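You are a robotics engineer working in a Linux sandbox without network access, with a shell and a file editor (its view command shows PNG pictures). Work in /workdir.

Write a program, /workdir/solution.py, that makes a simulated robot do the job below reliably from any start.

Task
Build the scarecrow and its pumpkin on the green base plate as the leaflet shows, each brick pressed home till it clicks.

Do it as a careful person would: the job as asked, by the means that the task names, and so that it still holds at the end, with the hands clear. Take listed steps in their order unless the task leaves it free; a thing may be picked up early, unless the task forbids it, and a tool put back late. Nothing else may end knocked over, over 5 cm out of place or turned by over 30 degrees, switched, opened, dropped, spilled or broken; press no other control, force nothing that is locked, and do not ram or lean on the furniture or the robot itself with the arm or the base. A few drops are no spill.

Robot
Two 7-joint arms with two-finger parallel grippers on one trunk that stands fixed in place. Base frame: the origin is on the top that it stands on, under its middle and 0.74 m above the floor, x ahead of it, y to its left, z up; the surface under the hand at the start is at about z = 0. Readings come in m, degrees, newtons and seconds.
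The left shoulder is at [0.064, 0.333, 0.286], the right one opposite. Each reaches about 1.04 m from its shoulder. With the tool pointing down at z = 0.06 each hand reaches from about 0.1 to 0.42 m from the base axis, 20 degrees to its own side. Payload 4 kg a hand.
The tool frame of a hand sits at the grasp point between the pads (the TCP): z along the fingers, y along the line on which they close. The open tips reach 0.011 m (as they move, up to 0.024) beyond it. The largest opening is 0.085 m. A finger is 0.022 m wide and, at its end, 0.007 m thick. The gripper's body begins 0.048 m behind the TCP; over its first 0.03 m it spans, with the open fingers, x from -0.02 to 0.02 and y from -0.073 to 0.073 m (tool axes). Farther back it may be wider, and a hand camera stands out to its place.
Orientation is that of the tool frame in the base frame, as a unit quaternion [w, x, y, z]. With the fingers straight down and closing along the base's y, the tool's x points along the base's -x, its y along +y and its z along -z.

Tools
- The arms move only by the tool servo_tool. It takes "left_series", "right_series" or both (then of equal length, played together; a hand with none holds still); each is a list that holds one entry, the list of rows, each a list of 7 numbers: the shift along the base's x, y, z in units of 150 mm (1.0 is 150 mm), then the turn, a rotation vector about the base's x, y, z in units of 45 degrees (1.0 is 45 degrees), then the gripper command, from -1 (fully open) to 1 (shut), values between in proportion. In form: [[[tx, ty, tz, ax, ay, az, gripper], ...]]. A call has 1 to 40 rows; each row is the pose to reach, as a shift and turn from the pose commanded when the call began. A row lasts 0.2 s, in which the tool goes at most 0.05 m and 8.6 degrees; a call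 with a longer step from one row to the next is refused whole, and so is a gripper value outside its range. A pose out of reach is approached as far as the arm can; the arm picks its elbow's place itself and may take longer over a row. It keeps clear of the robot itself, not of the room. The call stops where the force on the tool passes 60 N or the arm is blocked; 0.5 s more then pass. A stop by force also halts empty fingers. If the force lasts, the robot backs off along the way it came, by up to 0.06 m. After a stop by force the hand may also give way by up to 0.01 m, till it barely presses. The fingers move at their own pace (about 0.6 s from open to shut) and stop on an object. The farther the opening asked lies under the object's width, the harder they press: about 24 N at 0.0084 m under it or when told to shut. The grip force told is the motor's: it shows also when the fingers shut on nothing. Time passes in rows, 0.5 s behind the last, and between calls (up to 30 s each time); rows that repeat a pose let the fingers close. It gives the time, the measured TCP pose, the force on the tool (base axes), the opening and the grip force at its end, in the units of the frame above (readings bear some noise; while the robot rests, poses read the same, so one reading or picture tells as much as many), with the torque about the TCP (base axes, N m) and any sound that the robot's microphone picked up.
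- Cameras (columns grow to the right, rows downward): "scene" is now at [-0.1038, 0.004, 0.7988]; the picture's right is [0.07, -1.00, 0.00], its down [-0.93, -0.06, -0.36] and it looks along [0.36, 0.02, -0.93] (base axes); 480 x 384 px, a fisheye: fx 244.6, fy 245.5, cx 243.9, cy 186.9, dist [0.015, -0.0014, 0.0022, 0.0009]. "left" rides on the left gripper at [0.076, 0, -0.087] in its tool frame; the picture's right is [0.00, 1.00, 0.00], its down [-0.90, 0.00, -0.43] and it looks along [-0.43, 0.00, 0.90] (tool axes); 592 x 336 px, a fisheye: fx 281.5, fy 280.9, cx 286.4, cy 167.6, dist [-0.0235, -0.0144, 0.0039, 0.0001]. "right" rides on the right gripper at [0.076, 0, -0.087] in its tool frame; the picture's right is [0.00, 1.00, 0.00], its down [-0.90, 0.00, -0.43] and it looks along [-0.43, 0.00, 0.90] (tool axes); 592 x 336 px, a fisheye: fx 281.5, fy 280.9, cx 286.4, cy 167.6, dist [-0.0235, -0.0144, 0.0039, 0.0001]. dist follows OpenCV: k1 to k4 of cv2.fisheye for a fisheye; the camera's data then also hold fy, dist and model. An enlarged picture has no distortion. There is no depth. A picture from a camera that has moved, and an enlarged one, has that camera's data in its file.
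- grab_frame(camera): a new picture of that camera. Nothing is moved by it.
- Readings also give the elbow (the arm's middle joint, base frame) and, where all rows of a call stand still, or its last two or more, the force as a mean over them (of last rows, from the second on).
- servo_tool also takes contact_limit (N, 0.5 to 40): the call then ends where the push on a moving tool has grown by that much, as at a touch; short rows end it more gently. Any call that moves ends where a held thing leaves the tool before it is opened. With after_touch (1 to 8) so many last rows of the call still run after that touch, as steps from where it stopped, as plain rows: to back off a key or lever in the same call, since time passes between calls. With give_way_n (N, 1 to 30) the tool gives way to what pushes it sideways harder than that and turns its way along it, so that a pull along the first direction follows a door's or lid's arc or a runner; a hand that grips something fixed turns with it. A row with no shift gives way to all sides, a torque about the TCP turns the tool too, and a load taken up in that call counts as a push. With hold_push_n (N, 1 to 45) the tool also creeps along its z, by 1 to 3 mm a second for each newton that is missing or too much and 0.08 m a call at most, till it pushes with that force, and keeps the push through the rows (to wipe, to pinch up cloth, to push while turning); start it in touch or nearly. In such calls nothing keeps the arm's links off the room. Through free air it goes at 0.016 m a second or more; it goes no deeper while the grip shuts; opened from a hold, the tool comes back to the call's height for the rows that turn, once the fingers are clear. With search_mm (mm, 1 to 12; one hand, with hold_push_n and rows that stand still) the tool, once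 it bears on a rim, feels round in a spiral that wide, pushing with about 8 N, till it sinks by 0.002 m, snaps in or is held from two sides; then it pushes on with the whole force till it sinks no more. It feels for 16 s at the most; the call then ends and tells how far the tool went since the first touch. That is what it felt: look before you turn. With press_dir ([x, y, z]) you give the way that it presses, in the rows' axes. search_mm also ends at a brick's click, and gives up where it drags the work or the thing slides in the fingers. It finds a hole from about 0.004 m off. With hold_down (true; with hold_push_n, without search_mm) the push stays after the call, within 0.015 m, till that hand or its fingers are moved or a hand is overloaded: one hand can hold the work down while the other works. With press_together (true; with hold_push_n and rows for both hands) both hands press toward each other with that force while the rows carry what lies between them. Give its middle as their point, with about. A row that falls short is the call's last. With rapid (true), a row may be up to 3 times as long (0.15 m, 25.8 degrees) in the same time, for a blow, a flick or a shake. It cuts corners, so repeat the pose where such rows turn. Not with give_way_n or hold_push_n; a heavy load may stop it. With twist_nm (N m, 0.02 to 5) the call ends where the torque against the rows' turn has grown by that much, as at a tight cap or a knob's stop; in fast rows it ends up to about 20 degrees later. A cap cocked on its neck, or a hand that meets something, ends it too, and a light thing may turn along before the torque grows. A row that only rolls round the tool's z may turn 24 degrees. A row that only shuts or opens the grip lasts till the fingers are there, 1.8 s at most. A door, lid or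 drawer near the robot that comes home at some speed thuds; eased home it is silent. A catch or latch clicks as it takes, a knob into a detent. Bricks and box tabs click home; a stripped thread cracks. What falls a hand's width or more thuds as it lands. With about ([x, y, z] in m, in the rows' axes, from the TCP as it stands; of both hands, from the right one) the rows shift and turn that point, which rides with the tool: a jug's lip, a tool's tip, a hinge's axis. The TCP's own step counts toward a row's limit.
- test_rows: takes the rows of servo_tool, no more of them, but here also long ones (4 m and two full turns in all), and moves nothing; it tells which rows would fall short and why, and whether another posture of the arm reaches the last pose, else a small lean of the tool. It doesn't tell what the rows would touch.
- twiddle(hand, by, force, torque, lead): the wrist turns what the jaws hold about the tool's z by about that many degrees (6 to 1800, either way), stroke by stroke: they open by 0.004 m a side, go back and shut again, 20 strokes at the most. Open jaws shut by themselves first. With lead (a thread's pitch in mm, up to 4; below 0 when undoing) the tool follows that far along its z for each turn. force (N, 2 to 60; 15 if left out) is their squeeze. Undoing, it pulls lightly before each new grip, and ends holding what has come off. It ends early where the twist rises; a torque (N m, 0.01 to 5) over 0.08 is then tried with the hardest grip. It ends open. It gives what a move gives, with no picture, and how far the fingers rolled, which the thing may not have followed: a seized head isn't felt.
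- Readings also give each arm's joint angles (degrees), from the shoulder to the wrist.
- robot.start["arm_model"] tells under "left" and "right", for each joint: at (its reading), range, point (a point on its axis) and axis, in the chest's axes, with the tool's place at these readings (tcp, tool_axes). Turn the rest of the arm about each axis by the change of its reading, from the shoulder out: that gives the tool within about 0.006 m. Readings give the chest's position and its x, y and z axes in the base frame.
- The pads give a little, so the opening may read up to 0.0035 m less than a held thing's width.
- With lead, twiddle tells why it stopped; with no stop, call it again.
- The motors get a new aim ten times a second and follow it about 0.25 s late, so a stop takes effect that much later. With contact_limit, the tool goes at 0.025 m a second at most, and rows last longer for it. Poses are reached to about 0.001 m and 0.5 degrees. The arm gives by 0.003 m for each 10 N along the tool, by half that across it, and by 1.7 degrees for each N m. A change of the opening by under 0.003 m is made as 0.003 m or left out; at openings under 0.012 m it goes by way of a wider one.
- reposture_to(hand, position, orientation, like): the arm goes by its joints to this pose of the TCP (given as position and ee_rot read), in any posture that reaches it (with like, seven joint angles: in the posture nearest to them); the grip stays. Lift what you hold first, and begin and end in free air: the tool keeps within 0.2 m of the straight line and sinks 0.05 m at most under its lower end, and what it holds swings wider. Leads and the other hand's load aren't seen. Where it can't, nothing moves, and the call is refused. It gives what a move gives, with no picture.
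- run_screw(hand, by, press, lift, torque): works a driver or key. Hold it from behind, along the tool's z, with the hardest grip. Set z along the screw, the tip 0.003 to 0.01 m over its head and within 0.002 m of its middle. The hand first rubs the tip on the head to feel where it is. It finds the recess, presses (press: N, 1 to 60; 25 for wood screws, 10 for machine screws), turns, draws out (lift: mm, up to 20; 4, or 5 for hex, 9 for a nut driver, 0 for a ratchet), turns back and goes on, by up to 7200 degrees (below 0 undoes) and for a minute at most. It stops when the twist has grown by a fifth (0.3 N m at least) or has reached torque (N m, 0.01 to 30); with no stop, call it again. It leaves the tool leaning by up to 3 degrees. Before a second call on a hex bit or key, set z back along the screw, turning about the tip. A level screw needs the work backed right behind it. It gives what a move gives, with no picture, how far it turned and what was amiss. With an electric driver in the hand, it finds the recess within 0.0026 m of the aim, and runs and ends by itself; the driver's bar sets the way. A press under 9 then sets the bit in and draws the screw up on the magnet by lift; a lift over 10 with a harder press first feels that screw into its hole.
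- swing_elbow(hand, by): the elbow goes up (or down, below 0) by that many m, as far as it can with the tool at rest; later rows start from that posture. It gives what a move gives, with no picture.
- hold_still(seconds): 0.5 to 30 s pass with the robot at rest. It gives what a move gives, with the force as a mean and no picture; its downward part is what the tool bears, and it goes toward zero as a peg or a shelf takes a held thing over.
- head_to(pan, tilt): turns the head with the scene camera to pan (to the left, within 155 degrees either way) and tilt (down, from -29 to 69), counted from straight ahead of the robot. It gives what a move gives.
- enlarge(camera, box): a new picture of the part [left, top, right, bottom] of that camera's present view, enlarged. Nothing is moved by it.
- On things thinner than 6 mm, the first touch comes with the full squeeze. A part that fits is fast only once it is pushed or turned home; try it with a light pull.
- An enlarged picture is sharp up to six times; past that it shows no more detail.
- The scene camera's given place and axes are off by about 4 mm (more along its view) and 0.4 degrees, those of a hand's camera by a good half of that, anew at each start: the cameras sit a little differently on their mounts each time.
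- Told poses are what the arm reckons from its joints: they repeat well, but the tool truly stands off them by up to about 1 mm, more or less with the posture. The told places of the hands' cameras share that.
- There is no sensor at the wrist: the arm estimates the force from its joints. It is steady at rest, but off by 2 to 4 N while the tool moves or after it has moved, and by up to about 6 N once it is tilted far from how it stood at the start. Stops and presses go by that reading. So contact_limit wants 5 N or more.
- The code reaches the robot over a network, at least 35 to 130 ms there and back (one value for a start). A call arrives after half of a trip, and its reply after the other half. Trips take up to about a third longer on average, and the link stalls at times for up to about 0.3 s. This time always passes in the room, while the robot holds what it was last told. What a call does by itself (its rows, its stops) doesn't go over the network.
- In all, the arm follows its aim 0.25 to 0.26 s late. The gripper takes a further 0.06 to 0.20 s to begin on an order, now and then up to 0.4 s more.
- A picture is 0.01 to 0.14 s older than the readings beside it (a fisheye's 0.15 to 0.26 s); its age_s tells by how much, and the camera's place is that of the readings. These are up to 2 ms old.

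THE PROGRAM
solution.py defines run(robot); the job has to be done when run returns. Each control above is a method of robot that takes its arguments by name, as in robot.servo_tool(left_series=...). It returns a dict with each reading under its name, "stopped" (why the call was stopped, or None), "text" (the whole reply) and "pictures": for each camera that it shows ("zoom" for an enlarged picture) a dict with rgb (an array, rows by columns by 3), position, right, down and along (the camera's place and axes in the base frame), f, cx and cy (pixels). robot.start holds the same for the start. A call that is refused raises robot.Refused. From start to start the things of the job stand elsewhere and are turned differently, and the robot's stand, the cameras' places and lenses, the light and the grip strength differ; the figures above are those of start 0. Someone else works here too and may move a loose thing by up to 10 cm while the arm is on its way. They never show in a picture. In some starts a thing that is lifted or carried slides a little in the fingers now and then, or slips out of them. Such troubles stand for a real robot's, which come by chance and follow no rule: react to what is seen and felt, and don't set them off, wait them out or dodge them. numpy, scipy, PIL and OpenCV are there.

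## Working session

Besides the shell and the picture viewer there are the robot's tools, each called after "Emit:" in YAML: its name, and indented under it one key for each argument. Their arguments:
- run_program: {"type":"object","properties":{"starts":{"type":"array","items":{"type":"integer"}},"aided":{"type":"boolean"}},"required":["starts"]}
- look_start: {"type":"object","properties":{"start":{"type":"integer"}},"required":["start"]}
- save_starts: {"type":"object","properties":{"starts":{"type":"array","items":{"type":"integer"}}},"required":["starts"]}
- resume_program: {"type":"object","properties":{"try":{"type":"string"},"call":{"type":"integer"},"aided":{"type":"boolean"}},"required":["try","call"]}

Start 0 reads:
time: 0.0
left_position: [0.4521, -0.084, 0.3009]
left_ee_rot: [0.0, 0.001, 1.0, 0.0]
left_wrist_force: [0.0, 0.0, 0.0]
left_wrist_torque: [0.0, 0.0, 0.0]
left_width: 0.0852
left_grasp_force: 0.1
left_joint angles: [50.8, 37.4, 9.7, 54.6, -5.8, 88.4, 137.1]
left_elbow: [0.226, 0.1349, 0.62]
right_position: [0.4409, -0.5596, 0.339]
right_ee_rot: [0.0, 0.001, 1.0, 0.0]
right_wrist_force: [0.0, 0.0, 0.0]
right_wrist_torque: [0.0, 0.0, 0.0]
right_width: 0.0852
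right_grasp_force: 0.0
right_joint angles: [-4.7, 20.3, 39.2, 79.4, -12.8, 84.7, -136.7]
right_elbow: [0.209, -0.349, 0.6791]
chest position: [0.0002, 0.0001, 0.2858]
chest axes: [[1.0, -0.0004, 0.0], [0.0004, 1.0, 0.0], [0.0, 0.0, 1.0]]
head pan, tilt: [4.0, 68.8]
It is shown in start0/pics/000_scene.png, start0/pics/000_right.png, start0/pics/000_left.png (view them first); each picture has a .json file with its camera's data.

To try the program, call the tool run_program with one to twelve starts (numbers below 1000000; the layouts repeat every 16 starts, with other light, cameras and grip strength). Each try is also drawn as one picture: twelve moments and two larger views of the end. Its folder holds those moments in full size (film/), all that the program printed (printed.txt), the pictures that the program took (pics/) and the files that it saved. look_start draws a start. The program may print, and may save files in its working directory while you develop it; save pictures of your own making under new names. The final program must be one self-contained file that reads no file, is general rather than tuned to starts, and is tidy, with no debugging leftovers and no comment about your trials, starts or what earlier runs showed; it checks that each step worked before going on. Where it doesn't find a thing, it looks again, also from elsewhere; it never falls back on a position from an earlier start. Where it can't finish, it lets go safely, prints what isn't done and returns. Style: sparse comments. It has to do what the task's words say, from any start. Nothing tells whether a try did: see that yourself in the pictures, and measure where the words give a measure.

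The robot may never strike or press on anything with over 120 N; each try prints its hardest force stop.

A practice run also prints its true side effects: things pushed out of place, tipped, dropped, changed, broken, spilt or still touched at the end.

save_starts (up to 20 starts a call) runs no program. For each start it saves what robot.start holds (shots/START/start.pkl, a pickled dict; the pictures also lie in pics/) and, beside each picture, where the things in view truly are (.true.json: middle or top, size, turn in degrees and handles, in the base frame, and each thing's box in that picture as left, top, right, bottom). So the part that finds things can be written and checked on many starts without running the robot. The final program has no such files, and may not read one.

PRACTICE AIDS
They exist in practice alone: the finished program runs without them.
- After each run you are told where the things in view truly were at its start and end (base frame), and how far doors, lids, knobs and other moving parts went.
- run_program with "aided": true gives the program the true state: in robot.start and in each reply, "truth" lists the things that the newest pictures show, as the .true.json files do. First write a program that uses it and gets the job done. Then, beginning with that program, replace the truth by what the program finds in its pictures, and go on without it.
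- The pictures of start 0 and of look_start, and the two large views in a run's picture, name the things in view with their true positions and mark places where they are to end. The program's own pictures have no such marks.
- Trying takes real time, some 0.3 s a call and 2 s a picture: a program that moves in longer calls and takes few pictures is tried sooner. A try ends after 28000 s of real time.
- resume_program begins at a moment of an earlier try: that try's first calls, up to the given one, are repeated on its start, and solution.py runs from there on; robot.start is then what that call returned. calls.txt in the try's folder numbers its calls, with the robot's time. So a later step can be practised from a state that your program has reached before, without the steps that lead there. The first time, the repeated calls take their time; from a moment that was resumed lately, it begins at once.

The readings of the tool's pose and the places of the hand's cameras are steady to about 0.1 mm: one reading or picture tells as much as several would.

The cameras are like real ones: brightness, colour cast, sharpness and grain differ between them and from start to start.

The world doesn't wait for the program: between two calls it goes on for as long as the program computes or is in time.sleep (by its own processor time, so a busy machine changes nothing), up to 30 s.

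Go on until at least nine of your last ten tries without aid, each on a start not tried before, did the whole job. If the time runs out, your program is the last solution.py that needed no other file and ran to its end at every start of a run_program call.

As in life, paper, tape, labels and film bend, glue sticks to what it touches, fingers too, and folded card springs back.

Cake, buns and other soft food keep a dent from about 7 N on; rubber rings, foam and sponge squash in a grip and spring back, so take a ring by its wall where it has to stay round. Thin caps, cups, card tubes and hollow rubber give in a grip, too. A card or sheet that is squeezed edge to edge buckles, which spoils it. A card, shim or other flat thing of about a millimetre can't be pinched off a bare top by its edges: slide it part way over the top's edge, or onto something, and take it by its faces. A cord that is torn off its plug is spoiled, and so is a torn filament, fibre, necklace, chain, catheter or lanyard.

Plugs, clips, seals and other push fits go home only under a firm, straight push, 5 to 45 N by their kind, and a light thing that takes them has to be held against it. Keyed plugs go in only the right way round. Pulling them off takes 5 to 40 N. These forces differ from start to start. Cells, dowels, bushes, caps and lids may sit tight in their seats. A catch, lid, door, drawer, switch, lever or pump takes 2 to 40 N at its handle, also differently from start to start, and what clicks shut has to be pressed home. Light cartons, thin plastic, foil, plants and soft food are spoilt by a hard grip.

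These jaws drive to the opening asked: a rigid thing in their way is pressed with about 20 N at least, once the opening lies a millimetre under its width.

```bash
cd /workdir; ls -laR . | head -50; cat start0/pics/*.json; nproc; free -g; python3 -c "import cv2, scipy, numpy, PIL; print(cv2.__version__, scipy.__version__, numpy.__version__, PIL.__version__)"
```

```text
.:
total 16
drwxr-xr-x  4 agent agent 4096 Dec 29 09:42 .
drwxr-xr-x 22 root  root  4096 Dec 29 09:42 ..
drwxr-xr-x  2 agent agent 4096 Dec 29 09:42 pics
drwxr-xr-x  3 agent agent 4096 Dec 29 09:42 start0

./pics:
total 8
drwxr-xr-x 2 agent agent 4096 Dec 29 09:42 .
drwxr-xr-x 4 agent agent 4096 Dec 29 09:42 ..

./start0:
total 12
drwxr-xr-x 3 agent agent 4096 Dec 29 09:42 .
drwxr-xr-x 4 agent agent 4096 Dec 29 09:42 ..
drwxr-xr-x 2 agent agent 4096 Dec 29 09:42 pics

./start0/pics:
total 912
drwxr-xr-x 2 agent agent   4096 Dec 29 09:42 .
drwxr-xr-x 3 agent agent   4096 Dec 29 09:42 ..
-rw-r--r-- 1 agent agent    272 Jan  1  1970 000_left.json
-rw-r--r-- 1 agent agent 347542 Jan  1  1970 000_left.png
-rw-r--r-- 1 agent agent    271 Jan  1  1970 000_right.json
-rw-r--r-- 1 agent agent 284965 Jan  1  1970 000_right.png
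-rw-r--r-- 1 agent agent    272 Jan  1  1970 000_scene.json
-rw-r--r-- 1 agent agent 275772 Jan  1  1970 000_scene.png
{"position": [0.3766, -0.0846, 0.3875], "right": [0.0008, 1.0, 0.0017], "down": [0.9024, -0.0014, 0.4309], "along": [0.4309, 0.0012, -0.9024], "f": 281.5, "cx": 286.4, "cy": 167.6, "fy": 280.9, "dist": [-0.0235, -0.0144, 0.0039, 0.0001], "model": "fisheye", "age_s": 0.18}{"position": [0.3646, -0.5594, 0.426], "right": [0.0009, 1.0, 0.0015], "down": [0.9026, -0.0014, 0.4305], "along": [0.4305, 0.001, -0.9026], "f": 281.5, "cx": 286.4, "cy": 167.6, "fy": 280.9, "dist": [-0.0235, -0.0144, 0.0039, 0.0001], "model": "fisheye", "age_s": 0.161}{"position": [-0.1038, 0.004, 0.7988], "right": [0.0688, -0.9976, 0.0], "down": [-0.9298, -0.0641, -0.3624], "along": [0.3615, 0.0249, -0.932], "f": 244.6, "cx": 243.9, "cy": 186.9, "fy": 245.5, "dist": [0.015, -0.0014, 0.0022, 0.0009], "model": "fisheye", "age_s": 0.206}2
               total        used        free      shared  buff/cache   available
Mem:               3           0           3           0           0           3
Swap:              0           0           0
4.12.0 1.16.1 2.3.5 12.3.0
```

View /workdir/start0/pics/000_scene.png

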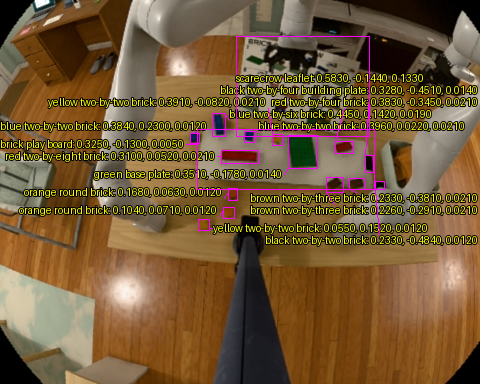

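View /workdir/start0/pics/000_left.png

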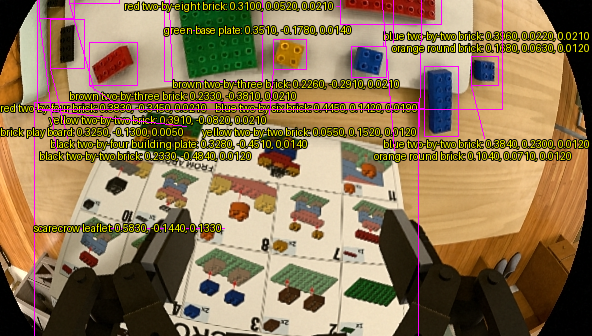

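View /workdir/start0/pics/000_right.png

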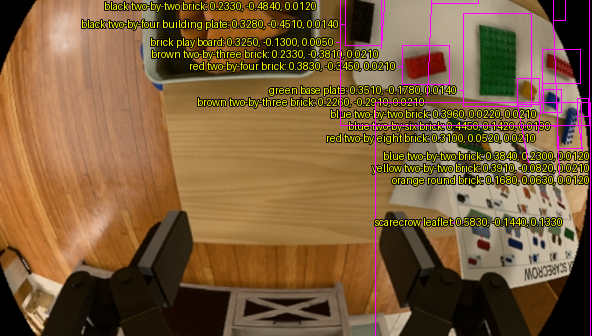

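Emit:
save_starts:
  starts: [0,1,2,3,4,5,6,7,8,9,10,11,12,13,14,15]

```text
shots/0: start.pkl, pics/000_scene.true.json, pics/000_right.true.json, pics/000_left.true.json
shots/1: start.pkl, pics/000_scene.true.json, pics/000_right.true.json, pics/000_left.true.json
shots/2: start.pkl, pics/000_scene.true.json, pics/000_right.true.json, pics/000_left.true.json
shots/3: start.pkl, pics/000_scene.true.json, pics/000_right.true.json, pics/000_left.true.json
shots/4: start.pkl, pics/000_scene.true.json, pics/000_right.true.json, pics/000_left.true.json
shots/5: start.pkl, pics/000_scene.true.json, pics/000_right.true.json, pics/000_left.true.json
shots/6: start.pkl, pics/000_scene.true.json, pics/000_right.true.json, pics/000_left.true.json
shots/7: start.pkl, pics/000_scene.true.json, pics/000_right.true.json, pics/000_left.true.json
shots/8: start.pkl, pics/000_scene.true.json, pics/000_right.true.json, pics/000_left.true.json
shots/9: start.pkl, pics/000_scene.true.json, pics/000_right.true.json, pics/000_left.true.json
shots/10: start.pkl, pics/000_scene.true.json, pics/000_right.true.json, pics/000_left.true.json
shots/11: start.pkl, pics/000_scene.true.json, pics/000_right.true.json, pics/000_left.true.json
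shots/12: start.pkl, pics/000_scene.true.json, pics/000_right.true.json, pics/000_left.true.json
shots/13: start.pkl, pics/000_scene.true.json, pics/000_right.true.json, pics/000_left.true.json
shots/14: start.pkl, pics/000_scene.true.json, pics/000_right.true.json, pics/000_left.true.json
shots/15: start.pkl, pics/000_scene.true.json, pics/000_right.true.json, pics/000_left.true.json
```

```bash
cd /workdir; ls shots/0 shots/0/pics; cat shots/0/pics/000_scene.true.json; python3 -c "
import pickle
d=pickle.load(open('shots/0/start.pkl','rb'))
for k,v in d.items():
    if k=='pictures':
        for c,p in v.items(): print(c,{a:(b.shape if hasattr(b,'shape') else b) for a,b in p.items()})
    else: print(k,repr(v))
"
```

```text
shots/0:
pics
start.pkl

shots/0/pics:
000_left.json
000_left.png
000_left.true.json
000_right.json
000_right.png
000_right.true.json
000_scene.json
000_scene.png
000_scene.true.json
{"time_s": 0.0, "things": [{"name": "green base plate", "centre": [0.351, -0.178, 0.014], "size": [0.128, 0.096, 0.011], "yaw": -174.0, "tilt": 0, "foot_top_z": [0.009, 0.02], "box": [288, 135, 317, 168]}, {"name": "brown two-by-three brick", "centre": [0.233, -0.381, 0.021], "size": [0.048, 0.032, 0.023], "yaw": 104.0, "tilt": 0, "foot_top_z": [0.009, 0.032], "box": [349, 178, 364, 189]}, {"name": "brown two-by-three brick", "centre": [0.226, -0.291, 0.021], "size": [0.048, 0.032, 0.023], "yaw": -56.0, "tilt": 0, "foot_top_z": [0.009, 0.032], "box": [326, 177, 343, 192]}, {"name": "blue two-by-two brick", "centre": [0.396, 0.022, 0.021], "size": [0.032, 0.032, 0.023], "yaw": -100.0, "tilt": 0, "foot_top_z": [0.009, 0.032], "box": [244, 131, 254, 142]}, {"name": "blue two-by-two brick", "centre": [0.384, 0.23, 0.012], "size": [0.032, 0.032, 0.023], "yaw": -83.0, "tilt":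 0, "foot_top_z": [0.0, 0.023], "box": [190, 133, 199, 143]}, {"name": "blue two-by-six brick", "centre": [0.445, 0.142, 0.019], "size": [0.096, 0.032, 0.023], "yaw": -166.0, "tilt": 8, "foot_top_z": [0.0, 0.037], "box": [212, 113, 225, 136]}, {"name": "red two-by-four brick", "centre": [0.383, -0.345, 0.021], "size": [0.064, 0.032, 0.023], "yaw": -71.0, "tilt": 0, "foot_top_z": [0.009, 0.032], "box": [335, 141, 353, 153]}, {"name": "red two-by-eight brick", "centre": [0.31, 0.052, 0.021], "size": [0.128, 0.032, 0.023], "yaw": 90.0, "tilt": 0, "foot_top_z": [0.009, 0.032], "box": [221, 150, 258, 163]}, {"name": "yellow two-by-two brick", "centre": [0.391, -0.082, 0.021], "size": [0.032, 0.032, 0.023], "yaw": -18.0, "tilt": 0, "foot_top_z": [0.009, 0.032], "box": [272, 134, 282, 145]}, {"name": "yellow two-by-two brick", "centre": [0.055, 0.152, 0.012], "size": [0.032, 0.032, 0.023], "yaw": -172.0, "tilt": 0, "foot_top_z": [0.0, 0.023], "box": [198, 219, 209, 230]}, {"name": "orange round brick", "centre": [0.168, 0.063, 0.012], "size": [0.032, 0.032, 0.023], "yaw": -134.0, "tilt": 0, "foot_top_z": [0.0, 0.023], "box": [228, 188, 237, 200]}, {"name": "black two-by-four building plate", "centre": [0.328, -0.451, 0.014], "size": [0.064, 0.032, 0.011], "yaw": -5.0, "tilt": 0, "foot_top_z": [0.009, 0.02], "box": [365, 155, 373, 172]}, {"name": "black two-by-two brick", "centre": [0.233, -0.484, 0.012], "size": [0.032, 0.032, 0.023], "yaw": 165.0, "tilt": 0, "foot_top_z": [0.0, 0.023], "box": [375, 181, 384, 189]}, {"name": "orange round brick", "centre": [0.104, 0.071, 0.012], "size": [0.032, 0.032, 0.023], "yaw": 96.0, "tilt": 0, "foot_top_z": [0.0, 0.023], "box": [223, 207, 234, 218]}, {"name": "scarecrow leaflet", "centre": [0.583, -0.144, 0.133], "size": [0.42, 0.193, 0.265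], "yaw": -100.0, "tilt": 0, "foot_top_z": [0.0, 0.265], "box": [236, 36, 369, 136]}, {"name": "brick play board", "centre": [0.325, -0.13, 0.005], "size": [0.66, 0.21, 0.009], "yaw": -90.0, "tilt": 0, "foot_top_z": [0.0, 0.009], "box": [197, 129, 374, 189]}]}stopped None
text 'time: 0.0\nleft_position: [0.4521, -0.084, 0.3009]\nleft_ee_rot: [0.0, 0.001, 1.0, 0.0]\nleft_wrist_force: [0.0, 0.0, 0.0]\nleft_wrist_torque: [0.0, 0.0, 0.0]\nleft_width: 0.0852\nleft_grasp_force: 0.1\nleft_joint angles: [50.8, 37.4, 9.7, 54.6, -5.8, 88.4, 137.1]\nleft_elbow: [0.226, 0.1349, 0.62]\nright_position: [0.4409, -0.5596, 0.339]\nright_ee_rot: [0.0, 0.001, 1.0, 0.0]\nright_wrist_force: [0.0, 0.0, 0.0]\nright_wrist_torque: [0.0, 0.0, 0.0]\nright_width: 0.0852\nright_grasp_force: 0.0\nright_joint angles: [-4.7, 20.3, 39.2, 79.4, -12.8, 84.7, -136.7]\nright_elbow: [0.209, -0.349, 0.6791]\nchest position: [0.0002, 0.0001, 0.2858]\nchest axes: [[1.0, -0.0004, 0.0], [0.0004, 1.0, 0.0], [0.0, 0.0, 1.0]]\nhead pan, tilt: [4.0, 68.8]'
time 0.0
left_position [0.4521, -0.084, 0.3009]
left_ee_rot [0.0, 0.001, 1.0, 0.0]
left_wrist_force [0.0, 0.0, 0.0]
left_wrist_torque [0.0, 0.0, 0.0]
left_width 0.0852
left_grasp_force 0.1
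left_joint angles [50.8, 37.4, 9.7, 54.6, -5.8, 88.4, 137.1]
left_elbow [0.226, 0.1349, 0.62]
right_position [0.4409, -0.5596, 0.339]
right_ee_rot [0.0, 0.001, 1.0, 0.0]
right_wrist_force [0.0, 0.0, 0.0]
right_wrist_torque [0.0, 0.0, 0.0]
right_width 0.0852
right_grasp_force 0.0
right_joint angles [-4.7, 20.3, 39.2, 79.4, -12.8, 84.7, -136.7]
right_elbow [0.209, -0.349, 0.6791]
chest position [0.0002, 0.0001, 0.2858]
chest axes [[1.0, -0.0004, 0.0], [0.0004, 1.0, 0.0], [0.0, 0.0, 1.0]]
head pan, tilt [4.0, 68.8]
scene {'position': (3,), 'right': (3,), 'down': (3,), 'along': (3,), 'f': 244.6, 'cx': 243.9, 'cy': 186.9, 'fy': 245.5, 'dist': (4,), 'model': 'fisheye', 'age_s': 0.206, 'rgb': (384, 480, 3)}
right {'position': (3,), 'right': (3,), 'down': (3,), 'along': (3,), 'f': 281.5, 'cx': 286.4, 'cy': 167.6, 'fy': 280.9, 'dist': (4,), 'model': 'fisheye', 'age_s': 0.161, 'rgb': (336, 592, 3)}
left {'position': (3,), 'right': (3,), 'down': (3,), 'along': (3,), 'f': 281.5, 'cx': 286.4, 'cy': 167.6, 'fy': 280.9, 'dist': (4,), 'model': 'fisheye', 'age_s': 0.18, 'rgb': (336, 592, 3)}
arm_model {'left': {'at': [50.77, 37.38, 9.67, 54.61, -5.82, 88.41, 137.14], 'range': [[-175.0, 175.0], [-126.0, 126.0], [-175.0, 175.0], [2.0, 145.0], [-175.0, 175.0], [-117.0, 117.0], [-175.0, 175.0]], 'point': [[0.06, 0.33, -0.1283], [0.0642, 0.3334, 0.0], [0.1499, 0.2385, 0.1672], [0.2263, 0.1349, 0.3337], [0.3746, -0.0115, 0.3273], [0.4521, -0.0837, 0.3244], [0.4521, -0.0838, 0.1569]], 'axis': [[0.0, 0.0, -1.0], [0.7746, 0.6325, 0.0], [0.384, -0.4703, 0.7946], [0.6792, 0.7269, 0.102], [0.7323, -0.6804, -0.0277], [0.6807, 0.7326, 0.0006], [0.0005, 0.0004, -1.0]], 'slides': [False, False, False, False, False, False, False], 'tcp': [0.4521, -0.0837, 0.0149], 'tool_axes': [[-1.0, 0.0007, -0.0005], [0.0007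, 1.0, 0.0004], [0.0005, 0.0004, -1.0]]}, 'right': {'at': [-4.75, 20.35, 39.23, 79.38, -12.77, 84.7, -136.67], 'range': [[-175.0, 175.0], [-126.0, 126.0], [-175.0, 175.0], [2.0, 145.0], [-175.0, 175.0], [-117.0, 117.0], [-175.0, 175.0]], 'point': [[0.06, -0.33, -0.1283], [0.0596, -0.3354, 0.0], [0.1319, -0.3478, 0.1973], [0.209, -0.3492, 0.3931], [0.364, -0.4871, 0.3726], [0.4408, -0.5594, 0.3628], [0.441, -0.5593, 0.1954]], 'axis': [[0.0, 0.0, 1.0], [0.0827, 0.9966, 0.0], [-0.3465, 0.0288, -0.9376], [0.655, 0.7229, -0.2199], [-0.7239, 0.6838, 0.092], [0.6867, 0.7269, 0.0003], [-0.0005, 0.0001, 1.0]], 'slides': [False, False, False, False, False, False, False], 'tcp': [0.4411, -0.5593, 0.0533], 'tool_axes': [[-1.0, 0.0007, -0.0005], [0.0007, 1.0, -0.0001], [0.0005, -0.0001, -1.0]]}}
```

```bash
cd /workdir; python3 -c "
import json
for s in range(16):
    print('=====',s)
    T={}
    for c in ['scene','left','right']:
        for t in json.load(open(f'shots/{s}/pics/000_{c}.true.json'))['things']:
            T[(t['name'],tuple(t['centre']))]=t
    for t in T.values():
        print('  %-36s'%t['name'],t['centre'],t['size'],t['yaw'],t['tilt'],t['foot_top_z'], {k:v for k,v in t.items() if k not in ('name','centre','size','yaw','tilt','foot_top_z','box')} or '')
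" | cut -c1-150 | head -160
```

```text
===== 0
  green base plate                     [0.351, -0.178, 0.014] [0.128, 0.096, 0.011] -174.0 0 [0.009, 0.02] 
  brown two-by-three brick             [0.233, -0.381, 0.021] [0.048, 0.032, 0.023] 104.0 0 [0.009, 0.032] 
  brown two-by-three brick             [0.226, -0.291, 0.021] [0.048, 0.032, 0.023] -56.0 0 [0.009, 0.032] 
  blue two-by-two brick                [0.396, 0.022, 0.021] [0.032, 0.032, 0.023] -100.0 0 [0.009, 0.032] 
  blue two-by-two brick                [0.384, 0.23, 0.012] [0.032, 0.032, 0.023] -83.0 0 [0.0, 0.023] 
  blue two-by-six brick                [0.445, 0.142, 0.019] [0.096, 0.032, 0.023] -166.0 8 [0.0, 0.037] 
  red two-by-four brick                [0.383, -0.345, 0.021] [0.064, 0.032, 0.023] -71.0 0 [0.009, 0.032] 
  red two-by-eight brick               [0.31, 0.052, 0.021] [0.128, 0.032, 0.023] 90.0 0 [0.009, 0.032] 
  yellow two-by-two brick              [0.391, -0.082, 0.021] [0.032, 0.032, 0.023] -18.0 0 [0.009, 0.032] 
  yellow two-by-two brick              [0.055, 0.152, 0.012] [0.032, 0.032, 0.023] -172.0 0 [0.0, 0.023] 
  orange round brick                   [0.168, 0.063, 0.012] [0.032, 0.032, 0.023] -134.0 0 [0.0, 0.023] 
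  black two-by-four building plate     [0.328, -0.451, 0.014] [0.064, 0.032, 0.011] -5.0 0 [0.009, 0.02] 
  black two-by-two brick               [0.233, -0.484, 0.012] [0.032, 0.032, 0.023] 165.0 0 [0.0, 0.023] 
  orange round brick                   [0.104, 0.071, 0.012] [0.032, 0.032, 0.023] 96.0 0 [0.0, 0.023] 
  scarecrow leaflet                    [0.583, -0.144, 0.133] [0.42, 0.193, 0.265] -100.0 0 [0.0, 0.265] 
  brick play board                     [0.325, -0.13, 0.005] [0.66, 0.21, 0.009] -90.0 0 [0.0, 0.009] 
===== 1
  green base plate                     [0.324, -0.221, 0.014] [0.128, 0.096, 0.011] -78.0 0 [0.009, 0.02] 
  brown two-by-three brick             [0.188, -0.555, 0.012] [0.048, 0.032, 0.023] 9.0 0 [0.0, 0.023] 
  brown two-by-three brick             [0.254, -0.419, 0.021] [0.048, 0.032, 0.023] 176.0 0 [0.009, 0.032] 
  blue two-by-two brick                [0.444, 0.049, 0.016] [0.032, 0.032, 0.023] -2.0 20 [0.0, 0.033] 
  blue two-by-two brick                [0.377, 0.049, 0.021] [0.032, 0.032, 0.023] 159.0 0 [0.009, 0.032] 
  blue two-by-six brick                [0.436, -0.057, 0.02] [0.096, 0.032, 0.023] 43.0 10 [0.0, 0.04] 
  red two-by-four brick                [0.311, -0.38, 0.021] [0.064, 0.032, 0.023] 87.0 0 [0.009, 0.032] 
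  red two-by-eight brick               [0.31, -0.048, 0.021] [0.128, 0.032, 0.023] 90.0 0 [0.009, 0.032] 
  yellow two-by-two brick              [0.466, -0.249, 0.012] [0.032, 0.032, 0.023] 46.0 0 [0.0, 0.023] 
  yellow two-by-two brick              [0.126, -0.037, 0.012] [0.032, 0.032, 0.023] -168.0 0 [0.0, 0.023] 
  orange round brick                   [0.25, 0.005, 0.021] [0.032, 0.032, 0.023] 90.0 0 [0.009, 0.032] 
  black two-by-four building plate     [0.364, -0.397, 0.014] [0.064, 0.032, 0.011] 79.0 0 [0.009, 0.02] 
  black two-by-two brick               [0.187, -0.39, 0.012] [0.032, 0.032, 0.023] 135.0 0 [0.0, 0.023] 
  orange round brick                   [0.186, 0.114, 0.012] [0.032, 0.032, 0.023] -149.0 0 [0.0, 0.023] 
  scarecrow leaflet                    [0.622, -0.313, 0.133] [0.42, 0.193, 0.265] -89.0 0 [0.0, 0.265] 
  brick play board                     [0.325, -0.23, 0.005] [0.66, 0.21, 0.009] -90.0 0 [0.0, 0.009] 
===== 2
  green base plate                     [0.323, -0.24, 0.014] [0.128, 0.096, 0.011] 93.0 0 [0.009, 0.02] 
  brown two-by-three brick             [0.136, -0.468, 0.012] [0.048, 0.032, 0.023] -3.0 0 [0.0, 0.023] 
  brown two-by-three brick             [0.186, -0.387, 0.012] [0.048, 0.032, 0.023] -79.0 0 [0.0, 0.023] 
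  blue two-by-two brick                [0.453, 0.035, 0.016] [0.032, 0.032, 0.023] 152.0 17 [0.0, 0.032] 
  blue two-by-two brick                [0.374, 0.122, 0.016] [0.032, 0.032, 0.023] 51.0 12 [0.0, 0.032] 
  blue two-by-six brick                [0.401, -0.059, 0.021] [0.096, 0.032, 0.023] -129.0 0 [0.009, 0.032] 
  red two-by-four brick                [0.437, -0.429, 0.019] [0.064, 0.032, 0.023] 178.0 14 [0.0, 0.039] 
  red two-by-eight brick               [0.31, -0.048, 0.021] [0.128, 0.032, 0.023] 90.0 0 [0.009, 0.032] 
  yellow two-by-two brick              [0.344, -0.341, 0.021] [0.032, 0.032, 0.023] 13.0 0 [0.009, 0.032] 
  yellow two-by-two brick              [0.167, -0.079, 0.012] [0.032, 0.032, 0.023] -130.0 0 [0.0, 0.023] 
  orange round brick                   [0.238, -0.075, 0.021] [0.032, 0.032, 0.023] -132.0 0 [0.009, 0.032] 
  black two-by-four building plate     [0.331, -0.542, 0.014] [0.064, 0.032, 0.011] 111.0 0 [0.009, 0.02] 
  black two-by-two brick               [0.246, -0.579, 0.016] [0.032, 0.032, 0.023] -77.0 18 [0.0, 0.032] 
  orange round brick                   [0.131, 0.031, 0.012] [0.032, 0.032, 0.023] 46.0 0 [0.0, 0.023] 
  scarecrow leaflet                    [0.588, -0.165, 0.133] [0.42, 0.193, 0.265] -88.0 0 [0.0, 0.265] Traceback (most recent call last):
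  File "<string>", line 10, in <module>
    print('  %-36s'%t['name'],t['centre'],t['size'],t['yaw'],t['tilt'],t['foot_top_z'], {k:v for k,v in t.items() if k not in ('name','centre','size','yaw','tilt','foot_top_z','box')} or '')
                                          ~^^^^^^^^
KeyError: 'size'
```

```bash
cd /workdir; python3 -c "
import cv2, numpy as np
for k in range(4):
    ims=[cv2.resize(cv2.imread(f'shots/{s}/pics/000_scene.png'),None,fx=2,fy=2,interpolation=cv2.INTER_CUBIC) for s in range(4*k,4*k+4)]
    cv2.imwrite(f'/tmp/m{k}.png',np.vstack([np.hstack(ims[:2]),np.hstack(ims[2:])]))
"
```

```text
(no output)
```

View /tmp/m0.png

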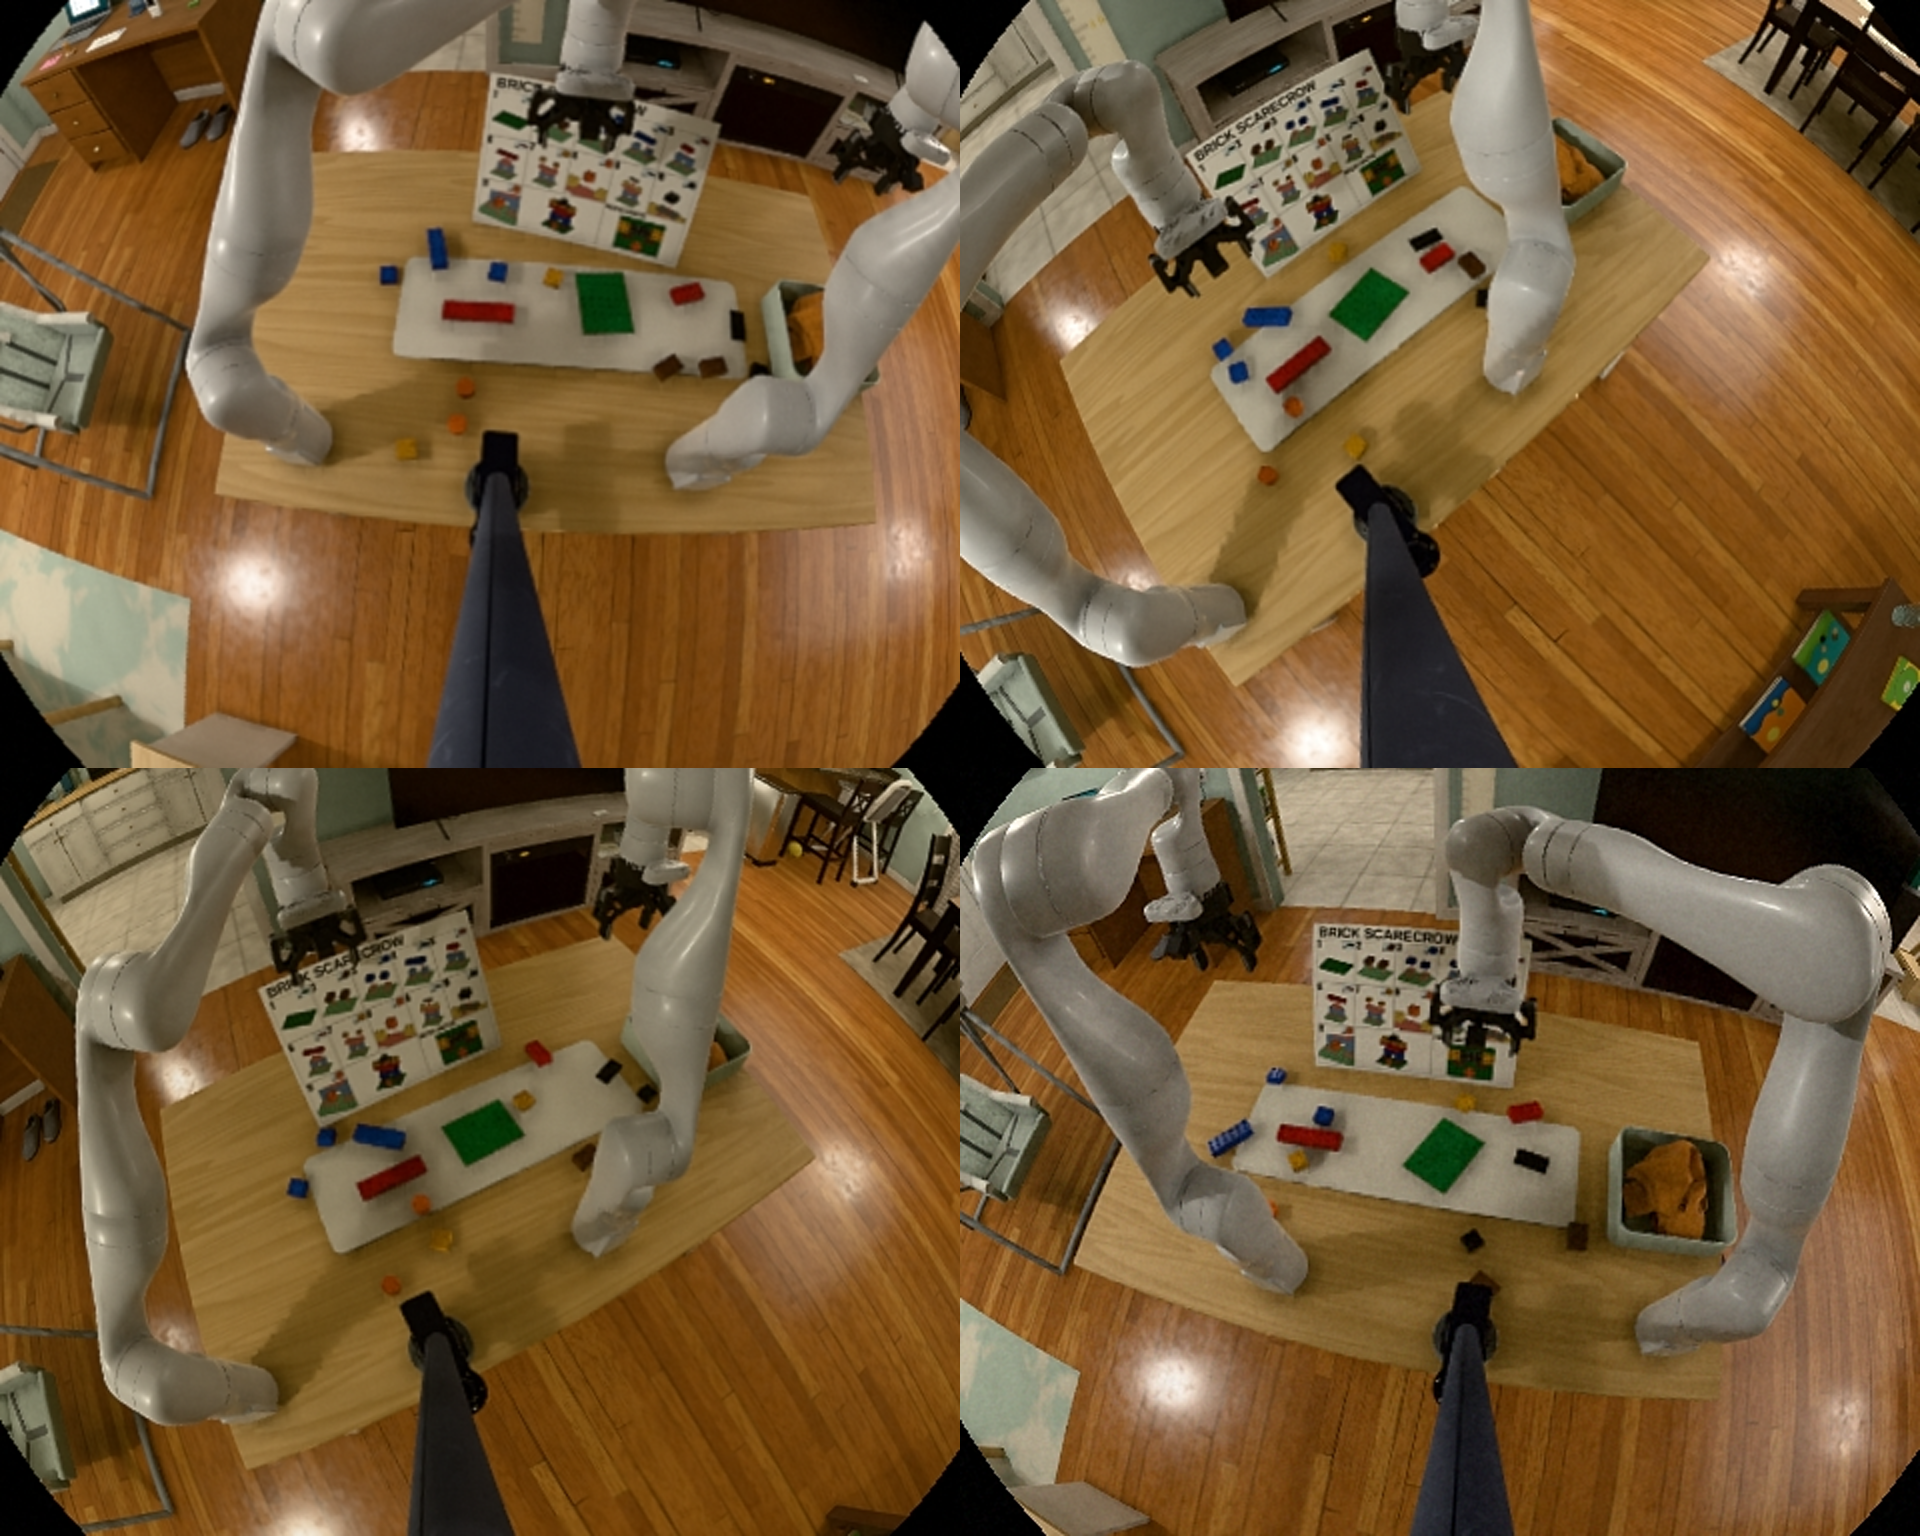

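```bash
cd /workdir; python3 -c "
import json
for s in range(2,16):
    print('=====',s)
    T={}
    for c in ['scene','left','right']:
        for t in json.load(open(f'shots/{s}/pics/000_{c}.true.json'))['things']:
            T[(t['name'],tuple(t.get('centre',[0])))]=t
    for t in T.values():
        if 'size' not in t: print('   ??',t); continue
        n=t['name'].replace('two','2').replace('-by-','x').replace(' brick','')
        print('  %-14s'%n[:14],*t['centre'],t['yaw'],t['tilt'] or '', end=';')
    print()
" 
```

```text
===== 2
  green base pla 0.323 -0.24 0.014 93.0 ;  brown 2xthree  0.136 -0.468 0.012 -3.0 ;  brown 2xthree  0.186 -0.387 0.012 -79.0 ;  blue 2x2       0.453 0.035 0.016 152.0 17;  blue 2x2       0.374 0.122 0.016 51.0 12;  blue 2xsix     0.401 -0.059 0.021 -129.0 ;  red 2xfour     0.437 -0.429 0.019 178.0 14;  red 2xeight    0.31 -0.048 0.021 90.0 ;  yellow 2x2     0.344 -0.341 0.021 13.0 ;  yellow 2x2     0.167 -0.079 0.012 -130.0 ;  orange round   0.238 -0.075 0.021 -132.0 ;  black 2xfour b 0.331 -0.542 0.014 111.0 ;  black 2x2      0.246 -0.579 0.016 -77.0 18;  orange round   0.131 0.031 0.012 46.0 ;  scarecrow leaf 0.588 -0.165 0.133 -88.0 ;   ?? {'name': 'orange t-shirt', 'centre': [0.317, -0.742, 0.033], 'corners': [[0.362, -0.815, 0.013], [0.401, -0.708, 0.021], [0.259, -0.66, 0.007], [0.211, -0.795, 0.009]], 'top_z': 0.097, 'own_corners': [[0.262, -0.773, 0.006], [0.273, -0.707, 0.006], [0.298, -0.658, 0.008], [0.345, -0.766, 0.005]], 'lies_open': 0.21, 'neck': [0.317, -0.68, 0.031], 'box': [98, -54, 243, 100]}

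===== 3
  green base pla 0.324 0.092 0.014 -26.0 ;  brown 2xthree  0.203 -0.165 0.017 2.0 10;  brown 2xthree  0.094 -0.017 0.012 57.0 ;  blue 2x2       0.361 0.338 0.021 -95.0 ;  blue 2x2       0.443 0.476 0.017 2.0 21;  blue 2xsix     0.28 0.519 0.018 132.0 8;  red 2xfour     0.441 -0.048 0.018 -62.0 14;  red 2xeight    0.31 0.352 0.021 90.0 ;  yellow 2x2     0.441 0.072 0.018 -114.0 18;  yellow 2x2     0.257 0.357 0.021 -49.0 ;  orange round   0.189 0.53 0.012 28.0 ;  black 2xfour b 0.339 -0.07 0.014 -102.0 ;  black 2x2      0.168 0.015 0.012 42.0 ;  orange round   0.155 0.386 0.012 88.0 ;  brick play boa 0.325 0.17 0.005 -90.0 ;  scarecrow leaf 0.592 0.196 0.133 -89.0 ;
===== 4
  green base pla 0.359 -0.19 0.014 11.0 ;  brown 2xthree  0.256 -0.543 0.021 -94.0 ;  brown 2xthree  0.043 -0.445 0.012 169.0 ;  blue 2x2       0.444 -0.065 0.017 131.0 15;  blue 2x2       0.348 0.125 0.012 -117.0 ;  blue 2xsix     0.439 0.021 0.019 -130.0 10;  red 2xfour     0.359 -0.457 0.021 -168.0 ;  red 2xeight    0.31 -0.048 0.021 90.0 ;  yellow 2x2     0.397 -0.289 0.021 -82.0 ;  yellow 2x2     0.206 0.022 0.017 89.0 21;  orange round   0.227 0.105 0.016 117.0 18;  black 2xfour b 0.308 -0.542 0.014 89.0 ;  black 2x2      0.187 -0.403 0.012 -50.0 ;  orange round   0.154 -0.079 0.012 175.0 ;  scarecrow leaf 0.612 -0.138 0.133 -94.0 ;   ?? {'name': 'orange t-shirt', 'centre': [0.317, -0.742, 0.033], 'corners': [[0.362, -0.815, 0.013], [0.4, -0.708, 0.021], [0.259, -0.66, 0.007], [0.211, -0.795, 0.009]], 'top_z': 0.097, 'own_corners': [[0.262, -0.773, 0.006], [0.273, -0.707, 0.006], [0.298, -0.658, 0.008], [0.344, -0.766, 0.005]], 'lies_open': 0.21, 'neck': [0.317, -0.68, 0.031], 'box': [115, -64, 265, 88]}

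===== 5
  green base pla 0.333 -0.207 0.014 120.0 ;  brown 2xthree  0.211 -0.529 0.019 -164.0 16;  brown 2xthree  0.087 -0.426 0.012 -38.0 ;  blue 2x2       0.44 0.0 0.018 -37.0 19;  blue 2x2       0.292 0.083 0.021 -85.0 ;  blue 2xsix     0.385 0.106 0.019 -14.0 17;  red 2xfour     0.311 -0.381 0.021 87.0 ;  red 2xeight    0.31 -0.048 0.021 90.0 ;  yellow 2x2     0.465 -0.286 0.012 -16.0 ;  yellow 2x2     0.218 0.129 0.012 -94.0 ;  orange round   0.231 0.077 0.021 -15.0 ;  black 2xfour b 0.365 -0.465 0.014 -79.0 ;  black 2x2      0.213 -0.444 0.019 58.0 22;  orange round   0.133 -0.037 0.012 -43.0 ;  brick play boa 0.325 -0.23 0.005 -90.0 ;  scarecrow leaf 0.619 -0.189 0.133 -92.0 ;
===== 6
  green base pla 0.302 -0.267 0.014 -25.0 ;  brown 2xthree  0.137 -0.464 0.012 -155.0 ;  brown 2xthree  0.213 -0.397 0.019 163.0 17;  blue 2x2       0.458 0.016 0.012 -106.0 ;  blue 2x2       0.315 0.128 0.012 167.0 ;  blue 2xsix     0.433 -0.087 0.02 -140.0 11;  red 2xfour     0.375 -0.401 0.021 101.0 ;  red 2xeight    0.31 -0.048 0.021 90.0 ;  yellow 2x2     0.437 -0.163 0.019 15.0 25;  yellow 2x2     0.253 0.062 0.021 48.0 ;  orange round   0.081 -0.069 0.012 -104.0 ;  black 2xfour b 0.327 -0.553 0.014 -57.0 ;  black 2x2      0.246 -0.573 0.017 155.0 17;  orange round   0.105 0.001 0.012 153.0 ;  scarecrow leaf 0.598 -0.208 0.133 -92.0 ;   ?? {'name': 'orange t-shirt', 'centre': [0.317, -0.742, 0.033], 'corners': [[0.362, -0.815, 0.013], [0.401, -0.708, 0.021], [0.259, -0.66, 0.007], [0.211, -0.795, 0.009]], 'top_z': 0.097, 'own_corners': [[0.262, -0.773, 0.006], [0.273, -0.707, 0.006], [0.298, -0.658, 0.008], [0.345, -0.766, 0.005]], 'lies_open': 0.21, 'neck': [0.317, -0.68, 0.031], 'box': [44, -116, 229, 60]}

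===== 7
  green base pla 0.354 -0.147 0.014 83.0 ;  brown 2xthree  0.116 -0.443 0.012 102.0 ;  brown 2xthree  0.156 -0.294 0.012 -163.0 ;  blue 2x2       0.374 0.011 0.021 64.0 ;  blue 2x2       0.46 0.04 0.012 -2.0 ;  blue 2xsix     0.383 0.226 0.018 87.0 7;  red 2xfour     0.313 -0.331 0.021 -94.0 ;  red 2xeight    0.31 0.052 0.021 90.0 ;  yellow 2x2     0.448 -0.07 0.017 -140.0 14;  yellow 2x2     0.092 0.167 0.012 131.0 ;  orange round   0.126 0.031 0.012 -13.0 ;  black 2xfour b 0.391 -0.375 0.014 -91.0 ;  black 2x2      0.26 -0.311 0.021 -159.0 ;  orange round   0.206 0.052 0.016 -86.0 18;  brick play boa 0.325 -0.13 0.005 -90.0 ;  scarecrow leaf 0.603 -0.088 0.133 -92.0 ;
===== 8
  green base pla 0.402 -0.08 0.014 -2.0 ;  brown 2xthree  0.728 -0.146 0.017 -93.0 10;  brown 2xthree  0.579 -0.21 0.012 -16.0 ;  blue 2x2       0.225 0.076 0.021 172.0 ;  blue 2x2       0.079 0.103 0.016 135.0 18;  blue 2xsix     0.13 0.032 0.021 178.0 ;  red 2xfour     0.684 0.025 0.021 -1.0 ;  red 2xeight    0.215 -0.038 0.021 -179.0 ;  yellow 2x2     0.381 0.059 0.021 -72.0 ;  yellow 2x2     0.149 -0.281 0.012 71.0 ;  orange round   0.073 -0.094 0.021 -147.0 ;  black 2xfour b 0.558 -0.062 0.014 169.0 ;  black 2x2      0.547 -0.124 0.021 178.0 ;  orange round   0.181 -0.16 0.012 -30.0 ;  scarecrow leaf 0.368 0.233 0.133 2.0 ;  brick play boa 0.397 -0.023 0.005 0.0 ;
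===== 9
  green base pla 0.348 -0.233 0.014 -153.0 ;  brown 2xthree  0.188 -0.426 0.012 -109.0 ;  brown 2xthree  0.092 -0.477 0.012 172.0 ;  blue 2x2       0.456 -0.055 0.012 -166.0 ;  blue 2x2       0.369 -0.054 0.021 131.0 ;  blue 2xsix     0.405 0.113 0.018 -28.0 31;  red 2xfour     0.386 -0.537 0.021 -119.0 ;  red 2xeight    0.31 -0.048 0.021 90.0 ;  yellow 2x2     0.38 -0.362 0.021 92.0 ;  yellow 2x2     0.102 -0.049 0.012 -72.0 ;  orange round   0.188 0.111 0.012 164.0 ;  black 2xfour b 0.291 -0.506 0.014 -156.0 ;  black 2x2      0.207 -0.558 0.012 -69.0 ;  orange round   0.189 0.033 0.012 86.0 ;  brick play boa 0.325 -0.23 0.005 -90.0 ;  scarecrow leaf 0.545 -0.308 0.133 -90.0 ;
===== 10
  green base pla 0.283 -0.216 0.014 108.0 ;  brown 2xthree  0.185 -0.564 0.012 -2.0 ;  brown 2xthree  0.074 -0.446 0.012 41.0 ;  blue 2x2       0.46 0.067 0.012 -30.0 ;  blue 2x2       0.338 0.118 0.017 -130.0 14;  blue 2xsix     0.389 -0.002 0.021 -100.0 ;  red 2xfour     0.409 -0.45 0.021 -41.0 ;  red 2xeight    0.31 -0.048 0.021 90.0 ;  yellow 2x2     0.406 -0.251 0.021 -136.0 ;  yellow 2x2     0.256 0.111 0.017 -169.0 20;  orange round   0.196 0.101 0.012 -105.0 ;  black 2xfour b 0.397 -0.375 0.014 -153.0 ;  black 2x2      0.186 -0.387 0.012 -33.0 ;  orange round   0.138 -0.02 0.012 -110.0 ;  brick play boa 0.325 -0.23 0.005 -90.0 ;  scarecrow leaf 0.568 -0.23 0.133 -89.0 ;
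===== 11
  green base pla 0.314 -0.255 0.014 -48.0 ;  brown 2xthree  0.114 -0.406 0.012 177.0 ;  brown 2xthree  0.262 -0.448 0.021 180.0 ;  blue 2x2       0.31 0.073 0.021 -32.0 ;  blue 2x2       0.411 0.13 0.012 3.0 ;  blue 2xsix     0.411 0.027 0.021 -107.0 ;  red 2xfour     0.412 -0.439 0.021 115.0 ;  red 2xeight    0.31 -0.048 0.021 90.0 ;  yellow 2x2     0.46 -0.245 0.012 -123.0 ;  yellow 2x2     0.165 0.036 0.012 -86.0 ;  orange round   0.226 -0.032 0.021 24.0 ;  black 2xfour b 0.314 -0.529 0.014 -62.0 ;  black 2x2      0.186 -0.571 0.012 136.0 ;  orange round   0.109 -0.048 0.012 144.0 ;   ?? {'name': 'orange t-shirt', 'centre': [0.317, -0.742, 0.033], 'corners': [[0.362, -0.815, 0.013], [0.4, -0.708, 0.021], [0.259, -0.66, 0.007], [0.211, -0.795, 0.009]], 'top_z': 0.097, 'own_corners': [[0.262, -0.773, 0.006], [0.273, -0.707, 0.006], [0.298, -0.658, 0.008], [0.344, -0.766, 0.005]], 'lies_open': 0.21, 'neck': [0.317, -0.68, 0.031], 'box': [89, -82, 257, 86]}
  small laundry  0.305 -0.735 0.038 -90.0 ;
===== 12
  green base pla 0.327 -0.212 0.014 104.0 ;  brown 2xthree  0.104 -0.445 0.012 96.0 ;  brown 2xthree  0.262 -0.413 0.021 -82.0 ;  blue 2x2       0.387 -0.026 0.021 -175.0 ;  blue 2x2       0.462 0.074 0.012 -7.0 ;  blue 2xsix     0.358 0.063 0.021 1.0 ;  red 2xfour     0.391 -0.408 0.021 68.0 ;  red 2xeight    0.31 -0.048 0.021 90.0 ;  yellow 2x2     0.448 -0.215 0.017 -134.0 14;  yellow 2x2     0.19 0.053 0.012 -170.0 ;  orange round   0.192 -0.073 0.012 120.0 ;  black 2xfour b 0.339 -0.559 0.014 26.0 ;  black 2x2      0.188 -0.415 0.012 59.0 ;  orange round   0.262 0.115 0.016 160.0 18;  scarecrow leaf 0.617 -0.233 0.133 -88.0 ;   ?? {'name': 'orange t-shirt', 'centre': [0.317, -0.742, 0.033], 'corners': [[0.362, -0.815, 0.013], [0.401, -0.708, 0.021], [0.259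, -0.66, 0.007], [0.211, -0.795, 0.009]], 'top_z': 0.097, 'own_corners': [[0.262, -0.773, 0.006], [0.273, -0.707, 0.006], [0.298, -0.658, 0.008], [0.345, -0.766, 0.005]], 'lies_open': 0.21, 'neck': [0.317, -0.68, 0.031], 'box': [69, -23, 188, 118]}

===== 13
  green base pla 0.475 -0.003 0.014 -121.0 ;  brown 2xthree  0.625 -0.218 0.012 -174.0 ;  brown 2xthree  0.699 -0.22 0.012 -42.0 ;  blue 2x2       0.27 0.04 0.021 52.0 ;  blue 2x2       0.247 0.11 0.012 39.0 ;  blue 2xsix     0.121 -0.02 0.017 -51.0 7;  red 2xfour     0.675 -0.078 0.021 11.0 ;  red 2xeight    0.298 -0.04 0.021 -180.0 ;  yellow 2x2     0.599 -0.05 0.021 -133.0 ;  yellow 2x2     0.185 -0.256 0.012 -48.0 ;  orange round   0.12 -0.133 0.012 -128.0 ;  black 2xfour b 0.718 0.077 0.014 179.0 ;  black 2x2      0.83 -0.119 0.012 -114.0 ;  orange round   0.218 -0.19 0.012 -157.0 ;  scarecrow leaf 0.426 0.289 0.133 1.0 ;  brick play boa 0.48 -0.025 0.005 0.0 ;
===== 14
  green base pla 0.369 0.129 0.014 -8.0 ;  brown 2xthree  0.187 -0.129 0.012 158.0 ;  brown 2xthree  0.124 -0.009 0.012 53.0 ;  blue 2x2       0.361 0.373 0.021 -131.0 ;  blue 2x2       0.455 0.504 0.012 -5.0 ;  blue 2xsix     0.387 0.477 0.021 96.0 ;  red 2xfour     0.435 -0.03 0.02 8.0 15;  red 2xeight    0.31 0.352 0.021 90.0 ;  yellow 2x2     0.401 0.242 0.021 123.0 ;  yellow 2x2     0.186 0.407 0.012 80.0 ;  orange round   0.217 0.498 0.016 40.0 18;  black 2xfour b 0.328 -0.151 0.014 31.0 ;  black 2x2      0.26 -0.036 0.021 -170.0 ;  orange round   0.207 0.318 0.016 133.0 22;  scarecrow leaf 0.594 0.04 0.133 -88.0 ;  brick play boa 0.325 0.17 0.005 -90.0 ;
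===== 15
  green base pla 0.332 -0.232 0.014 122.0 ;  brown 2xthree  0.127 -0.459 0.012 112.0 ;  brown 2xthree  0.245 -0.374 0.021 91.0 ;  blue 2x2       0.443 0.11 0.012 47.0 ;  blue 2x2       0.455 -0.02 0.012 -84.0 ;  blue 2xsix     0.358 0.082 0.021 -46.0 ;  red 2xfour     0.426 -0.44 0.021 -112.0 ;  red 2xeight    0.31 -0.048 0.021 90.0 ;  yellow 2x2     0.32 -0.348 0.021 43.0 ;  yellow 2x2     0.224 0.128 0.012 158.0 ;  orange round   0.147 -0.081 0.012 -134.0 ;  black 2xfour b 0.309 -0.419 0.014 -131.0 ;  black 2x2      0.223 -0.499 0.021 -87.0 ;  orange round   0.238 -0.003 0.021 141.0 ;  brick play boa 0.325 -0.23 0.005 -90.0 ;   ?? {'name': 'orange t-shirt', 'centre': [0.317, -0.742, 0.033], 'corners': [[0.362, -0.815, 0.013], [0.401, -0.708, 0.021], [0.259, -0.66, 0.007], [0.211, -0.795, 0.009]], 'top_z': 0.097, 'own_corners': [[0.262, -0.773, 0.006], [0.273, -0.707, 0.006], [0.298, -0.658, 0.008], [0.345, -0.766, 0.005]], 'lies_open': 0.21, 'neck': [0.317, -0.68, 0.031], 'box': [107, -63, 253, 86]}
```

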